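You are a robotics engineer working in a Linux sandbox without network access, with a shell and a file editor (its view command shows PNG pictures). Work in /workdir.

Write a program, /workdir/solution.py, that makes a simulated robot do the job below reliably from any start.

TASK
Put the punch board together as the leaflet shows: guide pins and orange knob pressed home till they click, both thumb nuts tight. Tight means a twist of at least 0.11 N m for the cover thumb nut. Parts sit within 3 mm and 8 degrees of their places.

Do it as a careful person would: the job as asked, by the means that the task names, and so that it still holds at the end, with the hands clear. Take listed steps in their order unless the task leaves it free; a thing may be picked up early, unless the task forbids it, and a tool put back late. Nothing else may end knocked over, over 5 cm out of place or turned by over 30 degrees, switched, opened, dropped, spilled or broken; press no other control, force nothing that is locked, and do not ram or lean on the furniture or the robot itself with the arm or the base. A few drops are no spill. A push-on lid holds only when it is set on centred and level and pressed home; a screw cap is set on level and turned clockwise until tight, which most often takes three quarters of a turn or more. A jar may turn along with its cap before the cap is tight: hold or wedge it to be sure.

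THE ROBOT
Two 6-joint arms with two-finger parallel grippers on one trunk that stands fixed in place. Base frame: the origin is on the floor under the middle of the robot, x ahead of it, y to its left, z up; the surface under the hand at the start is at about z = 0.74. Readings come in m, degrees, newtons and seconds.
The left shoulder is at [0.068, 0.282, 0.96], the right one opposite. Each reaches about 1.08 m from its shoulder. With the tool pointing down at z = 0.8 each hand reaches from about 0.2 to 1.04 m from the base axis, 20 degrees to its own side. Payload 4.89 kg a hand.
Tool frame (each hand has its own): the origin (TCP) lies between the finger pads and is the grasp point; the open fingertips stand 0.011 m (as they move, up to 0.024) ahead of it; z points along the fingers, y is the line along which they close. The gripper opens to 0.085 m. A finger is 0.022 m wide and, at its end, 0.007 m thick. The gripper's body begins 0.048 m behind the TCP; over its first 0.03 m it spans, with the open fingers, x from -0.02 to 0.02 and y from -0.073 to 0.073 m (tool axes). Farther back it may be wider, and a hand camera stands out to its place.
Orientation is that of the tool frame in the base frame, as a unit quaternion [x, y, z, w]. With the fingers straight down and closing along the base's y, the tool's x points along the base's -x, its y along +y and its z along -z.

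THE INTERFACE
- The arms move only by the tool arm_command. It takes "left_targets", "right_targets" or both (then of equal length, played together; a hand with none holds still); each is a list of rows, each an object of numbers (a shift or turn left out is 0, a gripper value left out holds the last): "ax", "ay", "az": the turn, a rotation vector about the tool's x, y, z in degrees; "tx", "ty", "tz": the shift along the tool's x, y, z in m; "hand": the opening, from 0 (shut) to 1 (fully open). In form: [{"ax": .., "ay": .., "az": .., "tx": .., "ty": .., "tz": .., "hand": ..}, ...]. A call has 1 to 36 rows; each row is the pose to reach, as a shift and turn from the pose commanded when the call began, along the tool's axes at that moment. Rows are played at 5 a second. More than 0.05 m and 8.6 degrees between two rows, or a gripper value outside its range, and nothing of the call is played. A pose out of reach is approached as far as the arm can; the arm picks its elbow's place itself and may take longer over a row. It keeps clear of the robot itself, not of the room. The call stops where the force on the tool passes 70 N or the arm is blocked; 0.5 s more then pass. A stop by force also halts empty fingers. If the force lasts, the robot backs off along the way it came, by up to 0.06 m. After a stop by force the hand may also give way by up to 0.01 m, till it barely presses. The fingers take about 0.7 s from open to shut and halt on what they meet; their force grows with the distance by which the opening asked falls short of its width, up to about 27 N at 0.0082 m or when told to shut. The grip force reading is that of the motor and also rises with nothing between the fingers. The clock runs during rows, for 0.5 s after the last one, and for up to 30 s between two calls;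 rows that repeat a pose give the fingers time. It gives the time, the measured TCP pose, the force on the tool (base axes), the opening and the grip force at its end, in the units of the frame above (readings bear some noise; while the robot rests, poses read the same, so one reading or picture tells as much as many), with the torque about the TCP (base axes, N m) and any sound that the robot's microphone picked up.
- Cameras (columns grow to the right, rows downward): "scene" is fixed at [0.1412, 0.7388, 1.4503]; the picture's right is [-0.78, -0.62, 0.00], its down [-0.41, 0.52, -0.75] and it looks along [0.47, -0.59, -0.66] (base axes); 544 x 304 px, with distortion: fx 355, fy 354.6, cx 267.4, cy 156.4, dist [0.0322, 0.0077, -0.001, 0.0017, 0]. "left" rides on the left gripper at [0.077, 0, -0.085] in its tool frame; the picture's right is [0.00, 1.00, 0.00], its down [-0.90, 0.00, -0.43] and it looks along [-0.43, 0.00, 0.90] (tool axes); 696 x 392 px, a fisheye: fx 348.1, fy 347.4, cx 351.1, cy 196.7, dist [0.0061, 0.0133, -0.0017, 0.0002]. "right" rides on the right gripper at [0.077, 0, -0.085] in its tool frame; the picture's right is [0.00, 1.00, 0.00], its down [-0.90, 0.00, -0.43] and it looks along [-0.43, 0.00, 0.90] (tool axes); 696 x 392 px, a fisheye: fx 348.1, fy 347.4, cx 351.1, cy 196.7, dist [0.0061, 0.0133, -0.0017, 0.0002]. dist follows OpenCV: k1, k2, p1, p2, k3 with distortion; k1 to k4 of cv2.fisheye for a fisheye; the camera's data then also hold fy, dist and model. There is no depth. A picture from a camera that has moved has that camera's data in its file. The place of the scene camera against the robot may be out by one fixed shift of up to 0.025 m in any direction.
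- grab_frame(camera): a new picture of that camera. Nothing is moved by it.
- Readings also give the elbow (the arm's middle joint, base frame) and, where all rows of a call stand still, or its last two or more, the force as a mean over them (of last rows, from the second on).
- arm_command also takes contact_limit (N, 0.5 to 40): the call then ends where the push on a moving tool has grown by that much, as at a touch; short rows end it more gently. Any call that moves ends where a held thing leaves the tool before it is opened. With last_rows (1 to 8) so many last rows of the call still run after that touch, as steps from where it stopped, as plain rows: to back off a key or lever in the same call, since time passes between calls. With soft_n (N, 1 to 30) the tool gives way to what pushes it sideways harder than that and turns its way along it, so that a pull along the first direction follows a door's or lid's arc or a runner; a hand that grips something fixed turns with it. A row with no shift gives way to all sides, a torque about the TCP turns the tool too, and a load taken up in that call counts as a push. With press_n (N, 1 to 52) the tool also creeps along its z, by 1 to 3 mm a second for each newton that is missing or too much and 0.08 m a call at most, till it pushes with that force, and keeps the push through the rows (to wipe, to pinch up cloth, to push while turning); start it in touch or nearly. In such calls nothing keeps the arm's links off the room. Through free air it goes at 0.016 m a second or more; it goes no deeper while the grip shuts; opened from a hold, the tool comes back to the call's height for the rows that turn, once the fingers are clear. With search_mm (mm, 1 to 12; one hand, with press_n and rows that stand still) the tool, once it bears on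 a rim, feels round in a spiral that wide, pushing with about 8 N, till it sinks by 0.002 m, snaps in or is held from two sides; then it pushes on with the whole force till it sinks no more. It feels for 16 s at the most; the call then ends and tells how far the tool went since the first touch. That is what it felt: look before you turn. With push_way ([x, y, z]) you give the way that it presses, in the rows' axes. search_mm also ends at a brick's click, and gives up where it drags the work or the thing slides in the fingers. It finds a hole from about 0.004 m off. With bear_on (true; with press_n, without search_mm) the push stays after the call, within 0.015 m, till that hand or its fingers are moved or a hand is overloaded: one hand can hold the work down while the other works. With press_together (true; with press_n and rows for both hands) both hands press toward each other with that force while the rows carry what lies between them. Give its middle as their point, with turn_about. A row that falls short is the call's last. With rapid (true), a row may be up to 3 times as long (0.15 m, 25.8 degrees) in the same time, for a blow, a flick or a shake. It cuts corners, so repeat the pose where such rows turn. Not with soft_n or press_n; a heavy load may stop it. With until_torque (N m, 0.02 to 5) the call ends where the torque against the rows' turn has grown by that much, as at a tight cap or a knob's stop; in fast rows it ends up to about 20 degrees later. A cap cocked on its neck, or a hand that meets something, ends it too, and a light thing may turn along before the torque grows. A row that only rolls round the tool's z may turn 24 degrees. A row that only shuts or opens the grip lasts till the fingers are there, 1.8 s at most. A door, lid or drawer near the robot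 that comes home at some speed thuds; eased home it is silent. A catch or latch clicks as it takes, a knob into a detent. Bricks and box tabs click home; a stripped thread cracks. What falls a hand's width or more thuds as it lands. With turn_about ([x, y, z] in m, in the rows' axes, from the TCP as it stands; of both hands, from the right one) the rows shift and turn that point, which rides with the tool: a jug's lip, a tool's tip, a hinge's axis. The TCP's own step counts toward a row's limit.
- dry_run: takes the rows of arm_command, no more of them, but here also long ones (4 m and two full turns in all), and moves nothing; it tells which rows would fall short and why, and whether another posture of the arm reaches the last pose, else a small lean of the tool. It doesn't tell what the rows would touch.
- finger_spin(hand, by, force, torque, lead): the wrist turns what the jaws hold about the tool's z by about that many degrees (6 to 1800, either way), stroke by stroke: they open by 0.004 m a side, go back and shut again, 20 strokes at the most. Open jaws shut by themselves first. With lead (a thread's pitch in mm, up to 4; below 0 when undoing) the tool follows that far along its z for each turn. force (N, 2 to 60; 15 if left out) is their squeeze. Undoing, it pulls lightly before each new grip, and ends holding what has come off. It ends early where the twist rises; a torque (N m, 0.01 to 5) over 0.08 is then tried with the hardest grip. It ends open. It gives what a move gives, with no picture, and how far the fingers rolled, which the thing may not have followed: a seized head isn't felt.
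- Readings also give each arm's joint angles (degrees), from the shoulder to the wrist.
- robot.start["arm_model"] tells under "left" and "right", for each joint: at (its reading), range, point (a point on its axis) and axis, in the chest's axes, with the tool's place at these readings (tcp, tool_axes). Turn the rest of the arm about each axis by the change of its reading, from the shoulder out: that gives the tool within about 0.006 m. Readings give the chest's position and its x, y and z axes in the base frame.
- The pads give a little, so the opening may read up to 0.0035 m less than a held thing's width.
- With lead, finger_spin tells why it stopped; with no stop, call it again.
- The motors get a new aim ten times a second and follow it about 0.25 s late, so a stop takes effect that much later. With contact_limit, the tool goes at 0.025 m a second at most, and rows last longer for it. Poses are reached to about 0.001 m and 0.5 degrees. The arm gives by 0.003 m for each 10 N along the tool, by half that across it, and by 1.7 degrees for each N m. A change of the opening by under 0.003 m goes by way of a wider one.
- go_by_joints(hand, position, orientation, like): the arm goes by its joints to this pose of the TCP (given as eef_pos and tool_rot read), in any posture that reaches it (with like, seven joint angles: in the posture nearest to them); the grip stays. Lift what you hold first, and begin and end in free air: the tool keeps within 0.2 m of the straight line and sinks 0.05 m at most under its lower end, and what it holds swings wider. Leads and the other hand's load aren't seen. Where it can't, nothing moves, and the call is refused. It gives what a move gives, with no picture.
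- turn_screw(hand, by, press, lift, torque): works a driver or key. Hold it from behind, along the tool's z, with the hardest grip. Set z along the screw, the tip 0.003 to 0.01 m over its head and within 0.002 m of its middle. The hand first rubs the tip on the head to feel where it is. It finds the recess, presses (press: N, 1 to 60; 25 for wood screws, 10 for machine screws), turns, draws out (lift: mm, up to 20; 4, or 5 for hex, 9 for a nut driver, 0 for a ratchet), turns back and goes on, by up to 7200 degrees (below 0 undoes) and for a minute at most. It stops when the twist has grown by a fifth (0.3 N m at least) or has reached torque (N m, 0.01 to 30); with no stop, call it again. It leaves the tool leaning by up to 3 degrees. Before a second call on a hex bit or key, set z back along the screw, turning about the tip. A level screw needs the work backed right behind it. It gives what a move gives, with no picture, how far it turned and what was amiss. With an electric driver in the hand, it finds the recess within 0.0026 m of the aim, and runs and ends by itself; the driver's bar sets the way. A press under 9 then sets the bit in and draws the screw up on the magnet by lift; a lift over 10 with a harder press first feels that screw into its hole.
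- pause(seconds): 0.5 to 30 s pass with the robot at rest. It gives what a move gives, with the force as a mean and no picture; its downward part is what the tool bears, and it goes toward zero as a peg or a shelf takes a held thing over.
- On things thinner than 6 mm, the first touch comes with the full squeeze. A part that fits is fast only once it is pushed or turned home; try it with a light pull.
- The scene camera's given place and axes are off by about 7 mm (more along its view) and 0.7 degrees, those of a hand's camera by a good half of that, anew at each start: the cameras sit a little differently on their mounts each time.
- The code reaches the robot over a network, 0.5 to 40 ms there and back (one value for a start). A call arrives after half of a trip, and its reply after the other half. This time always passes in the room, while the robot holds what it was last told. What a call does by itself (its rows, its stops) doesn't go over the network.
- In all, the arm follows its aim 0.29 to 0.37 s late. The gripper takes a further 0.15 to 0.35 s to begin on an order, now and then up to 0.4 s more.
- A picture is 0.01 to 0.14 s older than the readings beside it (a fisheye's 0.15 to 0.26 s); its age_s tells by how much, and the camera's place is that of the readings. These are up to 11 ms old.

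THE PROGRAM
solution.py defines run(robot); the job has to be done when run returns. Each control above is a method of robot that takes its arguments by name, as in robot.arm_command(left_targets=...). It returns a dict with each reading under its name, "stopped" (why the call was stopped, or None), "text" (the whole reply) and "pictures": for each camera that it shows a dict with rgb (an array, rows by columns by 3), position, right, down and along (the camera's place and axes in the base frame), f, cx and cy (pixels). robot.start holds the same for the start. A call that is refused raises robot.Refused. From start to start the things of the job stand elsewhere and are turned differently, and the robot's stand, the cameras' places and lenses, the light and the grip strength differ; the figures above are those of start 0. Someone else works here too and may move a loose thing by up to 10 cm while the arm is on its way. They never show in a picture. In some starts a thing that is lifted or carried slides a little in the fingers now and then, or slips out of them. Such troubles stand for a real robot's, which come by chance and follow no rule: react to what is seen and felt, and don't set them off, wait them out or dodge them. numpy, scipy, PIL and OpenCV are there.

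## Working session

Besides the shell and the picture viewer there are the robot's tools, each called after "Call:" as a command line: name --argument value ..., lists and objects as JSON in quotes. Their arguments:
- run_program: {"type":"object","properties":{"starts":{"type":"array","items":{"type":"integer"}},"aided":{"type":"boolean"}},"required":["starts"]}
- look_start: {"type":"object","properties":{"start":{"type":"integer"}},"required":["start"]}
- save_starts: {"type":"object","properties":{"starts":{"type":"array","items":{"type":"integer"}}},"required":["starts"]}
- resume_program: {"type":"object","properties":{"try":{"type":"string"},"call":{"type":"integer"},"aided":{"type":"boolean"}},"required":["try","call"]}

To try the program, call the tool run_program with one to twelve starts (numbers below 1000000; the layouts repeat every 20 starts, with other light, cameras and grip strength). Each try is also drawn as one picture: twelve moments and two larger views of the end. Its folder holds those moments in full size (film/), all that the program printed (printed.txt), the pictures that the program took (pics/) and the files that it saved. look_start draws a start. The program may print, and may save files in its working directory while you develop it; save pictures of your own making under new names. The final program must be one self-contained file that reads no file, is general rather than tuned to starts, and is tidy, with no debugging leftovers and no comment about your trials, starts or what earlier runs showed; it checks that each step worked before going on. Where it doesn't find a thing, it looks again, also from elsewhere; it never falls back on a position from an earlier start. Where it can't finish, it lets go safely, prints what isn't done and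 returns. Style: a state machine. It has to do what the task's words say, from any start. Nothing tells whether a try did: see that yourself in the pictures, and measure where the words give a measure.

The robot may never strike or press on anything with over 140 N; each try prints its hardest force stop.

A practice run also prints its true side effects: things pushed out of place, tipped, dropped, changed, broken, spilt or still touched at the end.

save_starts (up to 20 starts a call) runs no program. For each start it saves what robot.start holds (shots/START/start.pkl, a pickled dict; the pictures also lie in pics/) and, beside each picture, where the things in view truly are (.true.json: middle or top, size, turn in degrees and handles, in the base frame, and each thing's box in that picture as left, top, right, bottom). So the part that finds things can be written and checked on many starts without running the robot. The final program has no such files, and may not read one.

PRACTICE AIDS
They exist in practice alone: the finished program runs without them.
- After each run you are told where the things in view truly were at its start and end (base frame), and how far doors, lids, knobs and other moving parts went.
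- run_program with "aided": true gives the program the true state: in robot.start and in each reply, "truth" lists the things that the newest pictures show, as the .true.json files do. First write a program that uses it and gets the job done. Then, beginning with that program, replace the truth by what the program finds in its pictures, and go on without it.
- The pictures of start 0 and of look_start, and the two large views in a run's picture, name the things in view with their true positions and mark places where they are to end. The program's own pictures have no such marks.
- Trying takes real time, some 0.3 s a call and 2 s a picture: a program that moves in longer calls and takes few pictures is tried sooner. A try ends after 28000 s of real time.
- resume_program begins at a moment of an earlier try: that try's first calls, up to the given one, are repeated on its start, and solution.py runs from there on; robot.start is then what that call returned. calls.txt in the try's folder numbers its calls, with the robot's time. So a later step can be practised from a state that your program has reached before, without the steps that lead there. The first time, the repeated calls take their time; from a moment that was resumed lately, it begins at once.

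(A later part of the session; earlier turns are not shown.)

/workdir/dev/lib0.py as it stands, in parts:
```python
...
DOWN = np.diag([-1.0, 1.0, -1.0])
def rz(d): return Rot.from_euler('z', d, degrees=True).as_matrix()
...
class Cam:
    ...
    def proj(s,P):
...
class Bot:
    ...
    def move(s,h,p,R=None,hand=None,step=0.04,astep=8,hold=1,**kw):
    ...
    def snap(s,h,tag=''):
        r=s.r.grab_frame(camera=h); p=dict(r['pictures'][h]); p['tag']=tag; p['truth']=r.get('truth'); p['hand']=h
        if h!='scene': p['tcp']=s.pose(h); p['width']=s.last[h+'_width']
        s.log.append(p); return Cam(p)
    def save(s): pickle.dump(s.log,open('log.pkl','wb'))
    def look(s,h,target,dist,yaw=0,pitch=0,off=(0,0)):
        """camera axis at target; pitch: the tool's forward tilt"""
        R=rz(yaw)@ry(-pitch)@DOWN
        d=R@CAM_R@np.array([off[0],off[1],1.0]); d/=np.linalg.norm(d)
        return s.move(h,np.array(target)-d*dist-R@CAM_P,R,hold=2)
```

Call:
run_program --starts '[9]' --aided true

```text
start 9: the program ran to its end; ended at 29 s after 28 calls; force stops 0; side effects: none; picture: runs/003_start9/film.png
truly, at the start (base frame, m): punch board base middle [0.74, -0.061, 0.772], turned -86.0 degrees; die block middle [0.538, -0.114, 0.747], turned -172.0 degrees; coil spring middle [0.523, 0.127, 0.747], turned 82.0 degrees; inch fence middle [0.748, 0.37, 0.75], turned -43.0 degrees; coil spring middle [0.646, 0.223, 0.753], turned -42.0 degrees; centimetre fence middle [0.556, 0.358, 0.75], turned -41.0 degrees; notch punch middle [0.963, -0.443, 0.751], turned -147.0 degrees; head cover middle [0.825, -0.3, 0.761], turned 8.0 degrees; brown scoring stylus middle [0.78, -0.48, 0.8], turned -90.0 degrees; cover thumb nut middle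 [0.727, -0.481, 0.753], turned 2.0 degrees; cover thumb nut middle [0.588, -0.178, 0.747], turned -111.0 degrees; orange push knob middle [0.537, -0.592, 0.753], turned 88.0 degrees; second punch parts board middle [0.695, -0.385, 0.754], turned -90.0 degrees; first punch parts board middle [0.695, 0.234, 0.749], turned -88.0 degrees
truly, at the end (base frame, m): punch board base middle [0.74, -0.061, 0.772], turned -86.0 degrees; die block middle [0.538, -0.114, 0.747], turned -172.0 degrees; coil spring middle [0.523, 0.127, 0.747], turned 82.0 degrees; inch fence middle [0.748, 0.37, 0.75], turned -43.0 degrees; coil spring middle [0.646, 0.223, 0.753], turned -42.0 degrees; centimetre fence middle [0.556, 0.358, 0.75], turned -41.0 degrees; notch punch middle [0.963, -0.443, 0.751], turned -147.0 degrees; head cover middle [0.825, -0.3, 0.761], turned 8.0 degrees; brown scoring stylus middle [0.78, -0.48, 0.8], turned -90.0 degrees; guide pin middle [0.622, 0.327, 0.765], turned -88.0 degrees; guide pin middle [0.623, 0.277, 0.765], turned -88.0 degrees; cover thumb nut middle [0.727, -0.481, 0.753], turned 2.0 degrees; cover thumb nut middle [0.588, -0.178, 0.747], turned -111.0 degrees; orange push knob middle [0.537, -0.592, 0.753], turned 88.0 degrees; first punch parts board middle [0.695, 0.234, 0.749], turned -88.0 degrees; second punch parts board middle [0.695, -0.385, 0.754], turned -90.0 degrees
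ght_joint angles': [1.7, 49.6, 0.0, 82.6, 177.3, 91.2, 1.2], 'right_elbow': [0.3823, -0.4033, 1.2366], "right joints allow a turn about the tool's z of": [170.0, -170.0], 'chest position': [-0.0, 0.0001, 0.96], 'chest axes': [[1.0, 0.0, 0.0], [0.0, 1.0, 0.0], [0.0, 0.0, 1.0]], 'truth': [{'name': 'punch board base', 'centre': [0.74, -0.061, 0.772], 'size': [0.26, 0.188, 0.064], 'yaw': -86.0, 'tilt': 0, 'foot_top_z': [0.74, 0.804]}, {'name': 'die block', 'centre': [0.538, -0.114, 0.747], 'size': [0.048, 0.048, 0.015], 'yaw': -172.0, 'tilt': 0, 'foot_top_z': [0.74, 0.755]}, {'name': 'coil spring', 'centre': [0.523, 0.127, 0.747], 'size': [0.012, 0.012, 0.014], 'yaw': 82.0, 'tilt': 0, 'foot_top_z': [0.74, 0.754]}, {'name': 'inch fence', 'centre': [0.748, 0.37, 0.75], 'size': [0.103, 0.026, 0.01], 'yaw': -43.0, 'tilt': 7, 'foot_top_z': [0.74, 0.761]}, {'name': 'coil spring', 'centre': [0.646, 0.223, 0.753], 'size': [0.012, 0.012, 0.014], 'yaw': -42.0, 'tilt': 0, 'foot_top_z': [0.746, 0.76]}, {'name': 'centimetre fence', 'centre': [0.556, 0.358, 0.75], 'size': [0.103, 0.026, 0.01], 'yaw': -41.0, 'tilt': 6, 'foot_top_z': [0.74, 0.759]}, {'name': 'notch punch', 'centre': [0.963, -0.443, 0.751], 'size': [0.044, 0.039, 0.036], 'yaw': -147.0, 'tilt': 36, 'foot_top_z': [0.725, 0.777]}, {'name': 'head cover', 'centre': [0.825, -0.3, 0.761], 'size': [0.124, 0.052, 0.034], 'yaw': 8.0, 'tilt': 4, 'foot_top_z': [0.739, 0.782]}, {'name': 'brown scoring stylus', 'centre': [0.78, -0.48, 0.8], 'size': [0.012, 0.012, 0.107], 'yaw': -90.0, 'tilt': 0, 'foot_top_z': [0.746, 0.853]}, {'name': 'cover thumb nut', 'centre': [0.727, -0.481, 0.753], 'size': [0.022, 0.022, 0.014], 'yaw': 2.0, 'tilt': 0, 'foot_top_z': [0.746, 0.76]}, {'name': 'cover thumb nut', 'centre': [0.588, -0.178, 0.747], 'size':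 [0.022, 0.022, 0.014], 'yaw': -111.0, 'tilt': 0, 'foot_top_z': [0.74, 0.754]}, {'name': 'orange push knob', 'centre': [0.537, -0.592, 0.753], 'size': [0.03, 0.03, 0.026], 'yaw': 88.0, 'tilt': 0, 'foot_top_z': [0.74, 0.766]}, {'name': 'punch board leaflet', 'centre': [1.031, -0.098, 0.873], 'size': [0.42, 0.193, 0.265], 'yaw': -90.0, 'tilt': 0, 'foot_top_z': [0.74, 1.005]}, {'name': 'second punch parts board', 'centre': [0.695, -0.385, 0.754], 'size': [0.26, 0.24, 0.028], 'yaw': -90.0, 'tilt': 0, 'foot_top_z': [0.74, 0.768]}, {'name': 'first punch parts board', 'centre': [0.695, 0.234, 0.749], 'size': [0.26, 0.24, 0.018], 'yaw': -88.0, 'tilt': 0, 'foot_top_z': [0.74, 0.758]}]} dict_keys([])
```

```bash
cd /workdir; ls runs/003_start9 runs/003_start9/pics runs/003_start9/film; head -c 1500 runs/003_start9/printed.txt; head -5 runs/003_start9/calls.txt | cut -c1-300; python3 - <<'E'
import sys;sys.path.insert(0,'dev')
from lib0 import *
L=pickle.load(open('runs/003_start9/log.pkl','rb'))
o=np.array([0.936,-0.098,0.74]);up=np.array([0.5,0,0.866])
def rect(p,y0,y1,v0,v1,res):
    Y,V=np.meshgrid(np.arange(y0,y1,-res),np.arange(v1,v0,-res))
    P=o+V[...,None]*up+Y[...,None]*np.array([0,1,0]);uv=Cam(p).proj(P).astype(np.float32)
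    return cv2.remap(p['rgb'],uv[...,0],uv[...,1],cv2.INTER_CUBIC)[...,::-1]
cv2.imwrite('tmp/a.png',rect(L[0],.23,-.23,-0.01,.32,.0004))
i=1;rows=[]
for v in (0.225,0.14,0.05):
    r=[]
    for y in (0.15,0.05,-0.05,-0.15):
        r.append(rect(L[i],y+.065,y-.065,v-.055,v+.055,.0002)[:550,:650]);i+=1
    cv2.imwrite(f'tmp/r{len(rows)}.png',np.vstack([np.hstack(r[:2]),np.hstack(r[2:])]));rows.append(1)
E
```

```text
runs/003_start9:
calls.txt
film
film.png
log.pkl
pics
printed.txt
solution.py

runs/003_start9/film:
00_0s.png
01_6s.png
02_6s.png
03_11s.png
04_11s.png
05_18s.png
06_18s.png
07_24s.png
08_24s.png
09_29s.png
10_29s.png
11_29s.png

runs/003_start9/pics:
000_left.json
000_left.png
000_right.json
000_right.png
000_scene.json
000_scene.png
003_right.json
003_right.png
006_right.json
006_right.png
008_right.json
008_right.png
010_right.json
010_right.png
013_right.json
013_right.png
015_right.json
015_right.png
017_right.json
017_right.png
020_right.json
020_right.png
022_right.json
022_right.png
024_right.json
024_right.png
027_right.json
027_right.png
029_right.json
029_right.png
031_right.json
031_right.png
t: 4.6
left_eef_pos: [0.6365, 0.3179, 1.0704]
left_tool_rot: [-0.001, 1.0, 0.0, 0.0]
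left_force: [1.0, 0.2, -0.6]
left_mean force: [-0.28, 0.03, 0.13]
left_moment: [-0.01, 0.02, 0.01]
left_width: 0.0854
left_grip_force: 0.2
left_joint angles: [-3.2, 11.3, 0.0, 88.1, 99.4, 90.0, -3.1]
left_elbow: [0.1414, 0.418, 1.3778]
right_eef_pos: [0.8477, -0.1016, 1.0335]
right_tool_rot: [-0.001, 0.924, 0.001, 0.383]
right_force: [-0.1, 0.7, -0.1]
right_mean force: [0.27, -0.12, 0.85]
right_moment: [0.03, 0.0, 0.0]
right_width: 0.0853
right_grip_force: 0.1
right_joint angles: [16.1, 36.6, 0.0, 78.4, 158.9, 101.2, 11.5]
right_elbow: [0.3006, -0.3428, 1.3021]
right joints allow a turn about the tool's z of: [160.0, -180.0]
chest position: [-0.0, 0.0001, 0.96]
chest axes: [[1.0, 0.0, 0.0], [0.0, 1.0, 0.0], [0.0, 0.0, 1.0]]
t: 27.0
left_eef_pos: [0.6363, 0.3175, 1.0706]
left_tool_rot: [0.0, 1.0, 0.0, 0.0]
left_force: [-0.9, 0.3, 0.7]
left_mean force: [0.19, 0.02, -0.18]
left_moment: [0.01, 0.01, 0.02]
left_width: 0.0854
left_grip_force: 0.0
left_joint angles: [-3.2, 11.3, 0.0, 88.2, 99.4, 90.0, -3.1]
left_elbow: [0.1414, 0.418, 1.3778]
right_eef_pos: [0.9116, -0.2654, 0.8713]
right_tool_rot: [0.0, 0.924, 0.0, 0.383]
right_force: [-0.5, -0.5, -0.6]
right_mean force: [-0.3, -0.21, 0.08]
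right_moment: [0.01, 0.0, -0.02]
right_width: 0.0853
right_grip_force: 0.0
right_joint angles: [1.7, 49.6, 0.0, 82.6, 177.3, 91.2, 1.2]
right_elbow: [0.3823, -0.4033, 1.2366]
right joints allow a turn about the 1 2.3 s arm_command
2 4.6 s arm_command
3 4.6 s grab_frame
4 6.4 s arm_command
5 6.4 s grab_frame
```

View /workdir/tmp/a.png

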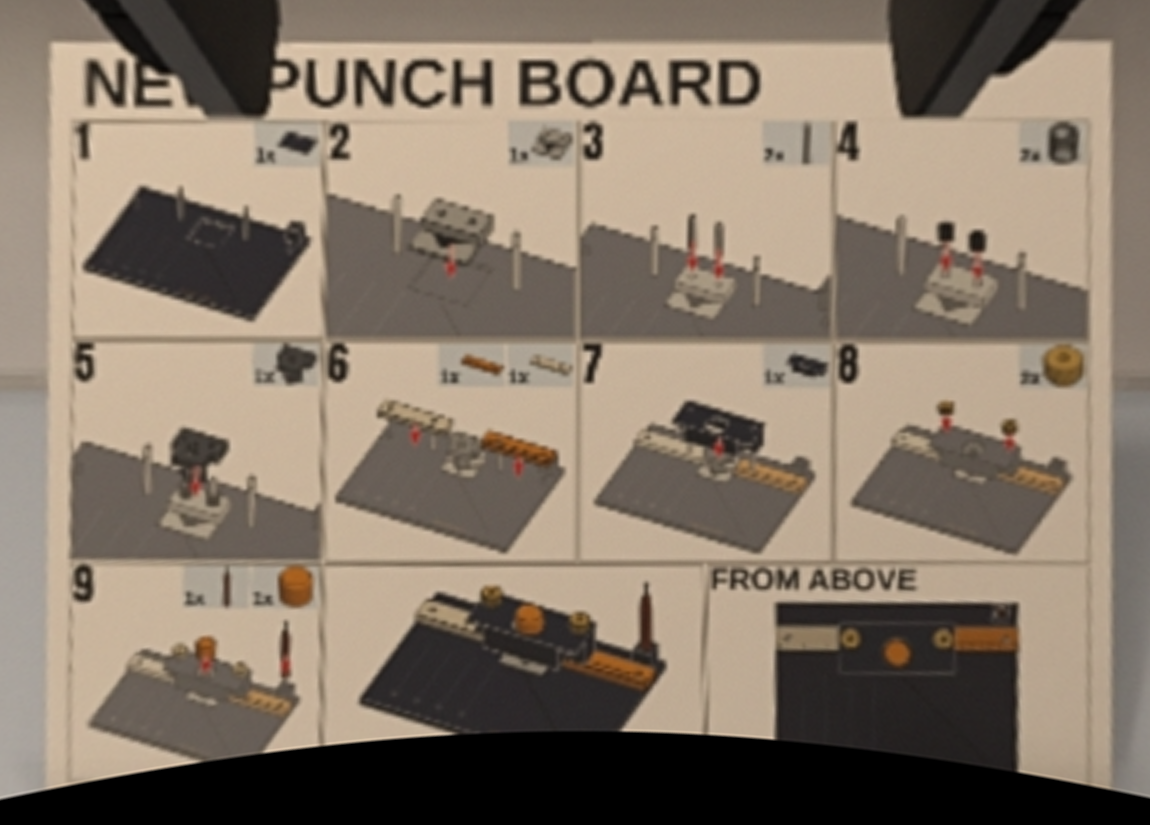

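View /workdir/tmp/r0.png

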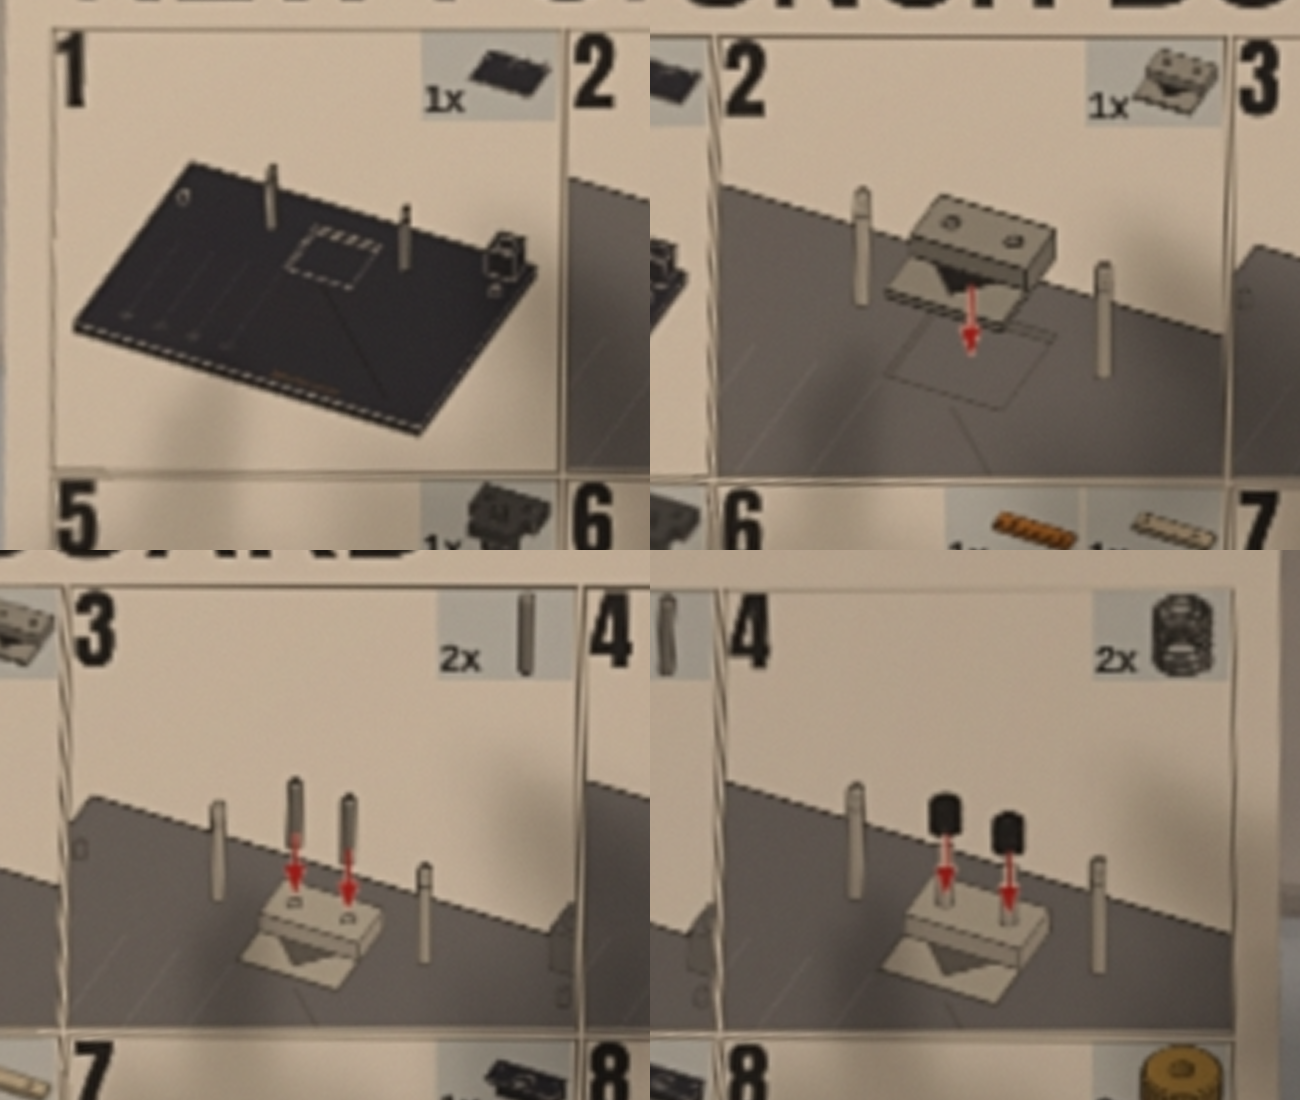

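View /workdir/tmp/r1.png

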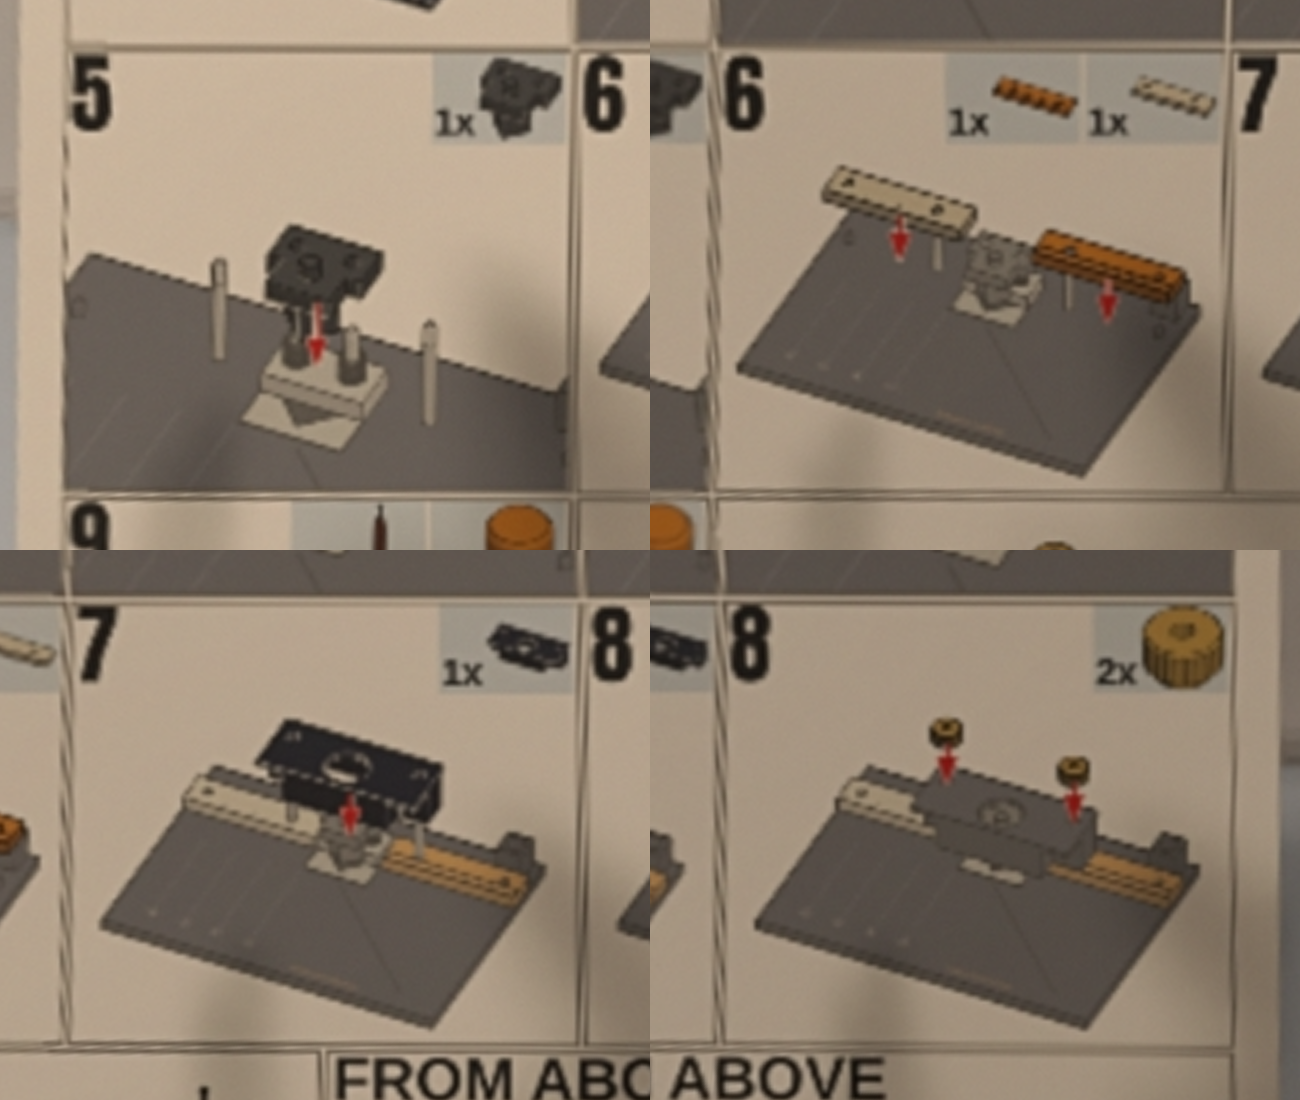

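View /workdir/tmp/r2.png

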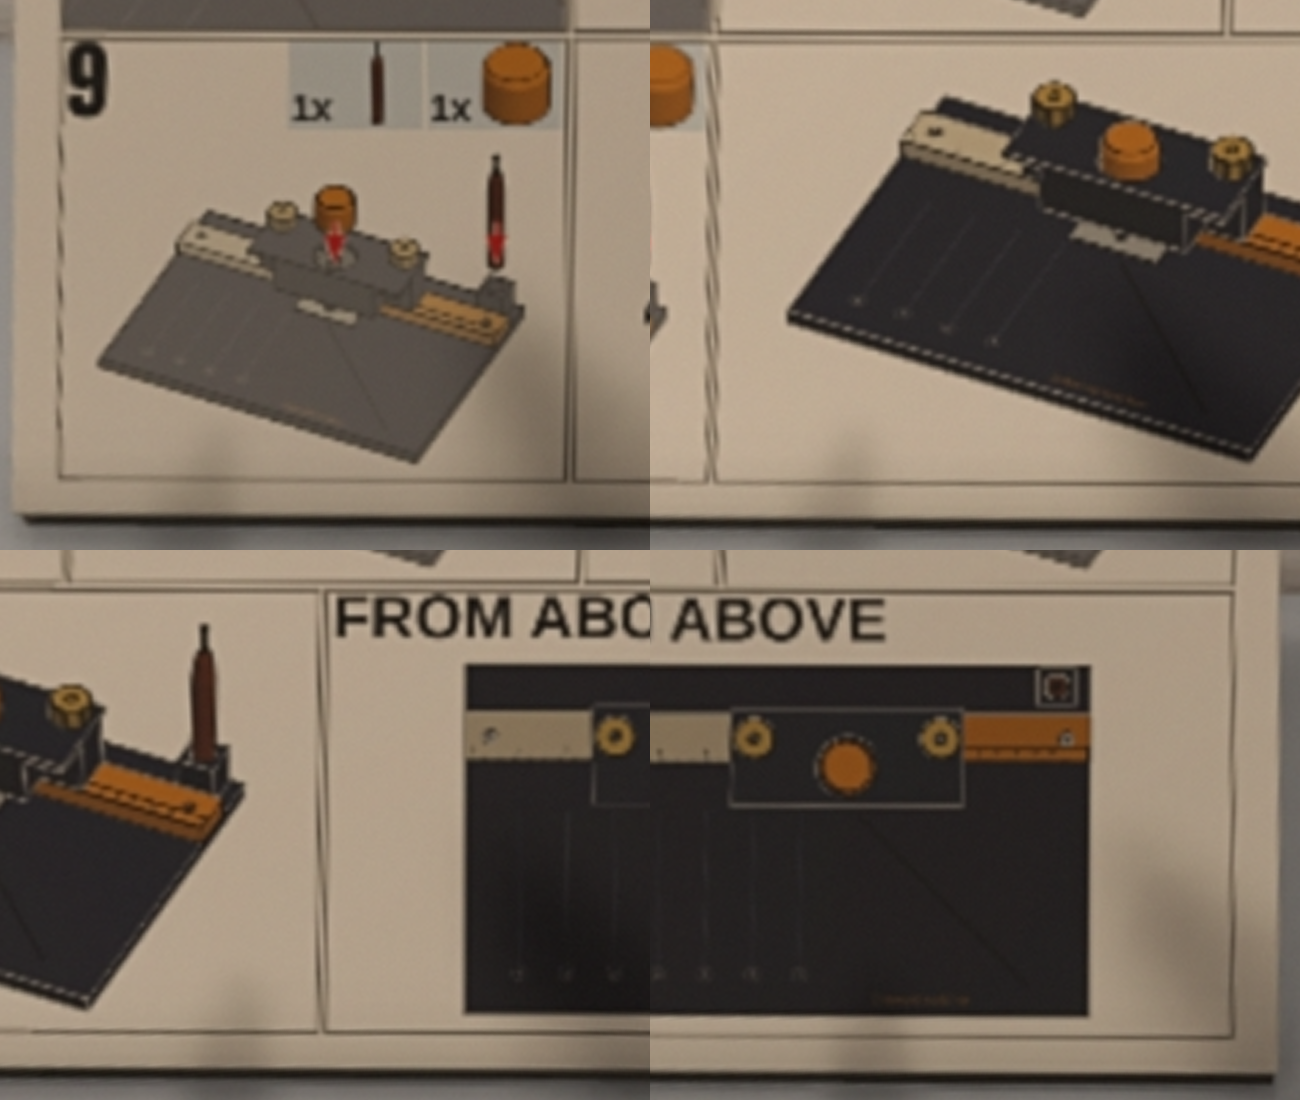

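```bash
cd /workdir; cat dev/lib0.py > solution.py; cat >> solution.py <<'E'
def run(robot):
    b=Bot(robot)
    B=np.array([0.74,-0.061,0.75]);Rb=rz(-86)
    R=[('base',B,0.3),('pocket',B+Rb@[0,0.05,0.0],0.19),('holder',B+Rb@[0.10,0.07,0.01],0.18),('die',[0.538,-0.114,0.747],0.14),('nut',[0.588,-0.178,0.747],0.14),('knob',[0.537,-0.592,0.753],0.14),('block',[0.62,-0.28,0.753],0.15),('cover',[0.825,-0.3,0.77],0.19),('stylus',[0.78,-0.48,0.78],0.21),('punch',[0.963,-0.443,0.751],0.15)]
    L=[('spring',[0.523,0.127,0.747],0.13),('pins',[0.622,0.30,0.76],0.15),('cm',[0.556,0.358,0.75],0.16),('inch',[0.748,0.37,0.75],0.15),('peg',B+Rb@[-0.10,0.06,0.01],0.18)]
    for h,lst in(('right',R),('left',L)):
        ys=[-135,-45,45,135]
        for n,p,d in lst:
            for i,yaw in enumerate(ys):
                if n=='punch': yaw={-135:-30,-45:10,45:50,135:90}[yaw]
                if i==0:
                    q=b.cmd[h][0].copy();q[2]=0.92;b.move(h,q)
                    b.move(h,[p[0],p[1],0.92],rz(yaw)@DOWN)
                b.look(h,p,d,yaw,0,off=(0,-0.1)); b.snap(h,n)
            ys=ys[::-1]
        q=b.cmd[h][0].copy();q[2]=0.95;b.move(h,q)
        b.move(h,[0.5,-0.4 if h=='right' else 0.4,1.0],DOWN)
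    b.save()
E
cat > dev/mont.py <<'E'
import sys;sys.path.insert(0,'/workdir/dev')
from lib0 import *
def mont(ims,cols,path='/workdir/tmp/a.png'):
    h=max(i.shape[0] for i in ims);w=max(i.shape[1] for i in ims)
    ims=[np.pad(i if i.ndim==3 else np.dstack([i]*3),((0,h-i.shape[0]),(0,w-i.shape[1]),(0,0))) for i in ims]
    while len(ims)%cols: ims.append(np.zeros_like(ims[0]))
    cv2.imwrite(path,np.vstack([np.hstack(ims[i:i+cols]) for i in range(0,len(ims),cols)])[...,::-1])
def crop(im,c,r,k,g=1):
    rx_,ry_=(r,r) if np.isscalar(r) else r
    M=np.array([[k,0,-(c[0]-rx_)*k],[0,k,-(c[1]-ry_)*k]],float)
    o=cv2.warpAffine(im,M,(int(2*rx_*k),int(2*ry_*k)),flags=cv2.INTER_CUBIC)
    return (255*(o/255.)**g).astype(np.uint8)
E
```

```text
(no output)
```

Call:
run_program --starts '[9]'

```text
start 9: the program ran to its end; ended at 244 s after 154 calls; force stops 0; side effects: none; picture: runs/004_start9/film.png
truly, at the start (base frame, m): punch board base middle [0.74, -0.061, 0.772], turned -86.0 degrees; die block middle [0.538, -0.114, 0.747], turned -172.0 degrees; coil spring middle [0.523, 0.127, 0.747], turned 82.0 degrees; inch fence middle [0.748, 0.37, 0.75], turned -43.0 degrees; coil spring middle [0.646, 0.223, 0.753], turned -42.0 degrees; centimetre fence middle [0.556, 0.358, 0.75], turned -41.0 degrees; notch punch middle [0.963, -0.443, 0.751], turned -147.0 degrees; head cover middle [0.825, -0.3, 0.761], turned 8.0 degrees; brown scoring stylus middle [0.78, -0.48, 0.8], turned -90.0 degrees; cover thumb nut middle [0.727, -0.481, 0.753], turned 2.0 degrees; cover thumb nut middle [0.588, -0.178, 0.747], turned -111.0 degrees; orange push knob middle [0.537, -0.592, 0.753], turned 88.0 degrees; second punch parts board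 middle [0.695, -0.385, 0.754], turned -90.0 degrees; first punch parts board middle [0.695, 0.234, 0.749], turned -88.0 degrees
truly, at the end (base frame, m): punch board base middle [0.74, -0.061, 0.772], turned -86.0 degrees; die block middle [0.538, -0.114, 0.747], turned -172.0 degrees; coil spring middle [0.523, 0.127, 0.747], turned 82.0 degrees; inch fence middle [0.748, 0.37, 0.75], turned -43.0 degrees; coil spring middle [0.646, 0.223, 0.753], turned -42.0 degrees; centimetre fence middle [0.556, 0.358, 0.75], turned -41.0 degrees; notch punch middle [0.963, -0.443, 0.751], turned -147.0 degrees; head cover middle [0.825, -0.3, 0.761], turned 8.0 degrees; brown scoring stylus middle [0.78, -0.48, 0.8], turned -90.0 degrees; guide pin middle [0.623, 0.277, 0.765], turned -88.0 degrees; cover thumb nut middle [0.727, -0.481, 0.753], turned 2.0 degrees; cover thumb nut middle [0.588, -0.178, 0.747], turned -111.0 degrees; orange push knob middle [0.537, -0.592, 0.753], turned 88.0 degrees; second punch parts board middle [0.695, -0.385, 0.754], turned -90.0 degrees; first punch parts board middle [0.695, 0.234, 0.749], turned -88.0 degrees
```

```bash
cd /workdir; python3 - <<'E'
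import sys;sys.path.insert(0,'dev')
from mont import *
L=pickle.load(open('runs/004_start9/log.pkl','rb'))
def g(t): return [p for p in L if p['tag']==t]
mont([crop(p['rgb'],(348,196),(348,196),1.3,0.6) for p in g('base')+g('pocket')[:2]],2,'tmp/a.png')
mont([crop(p['rgb'],(351,162),85,2.7,0.7) for p in g('die')+g('punch')+g('block')],4,'tmp/b.png')
mont([crop(p['rgb'],(351,162),(140,120),3,0.55) for p in g('cover')],2,'tmp/c.png')
mont([crop(p['rgb'],(351,162),50,4,0.8) for p in g('nut')+g('knob')+g('spring')]+[crop(p['rgb'],(351,162),80,2.5,0.8) for p in g('pins')],4,'tmp/d.png')
E
```

```text
(no output)
```

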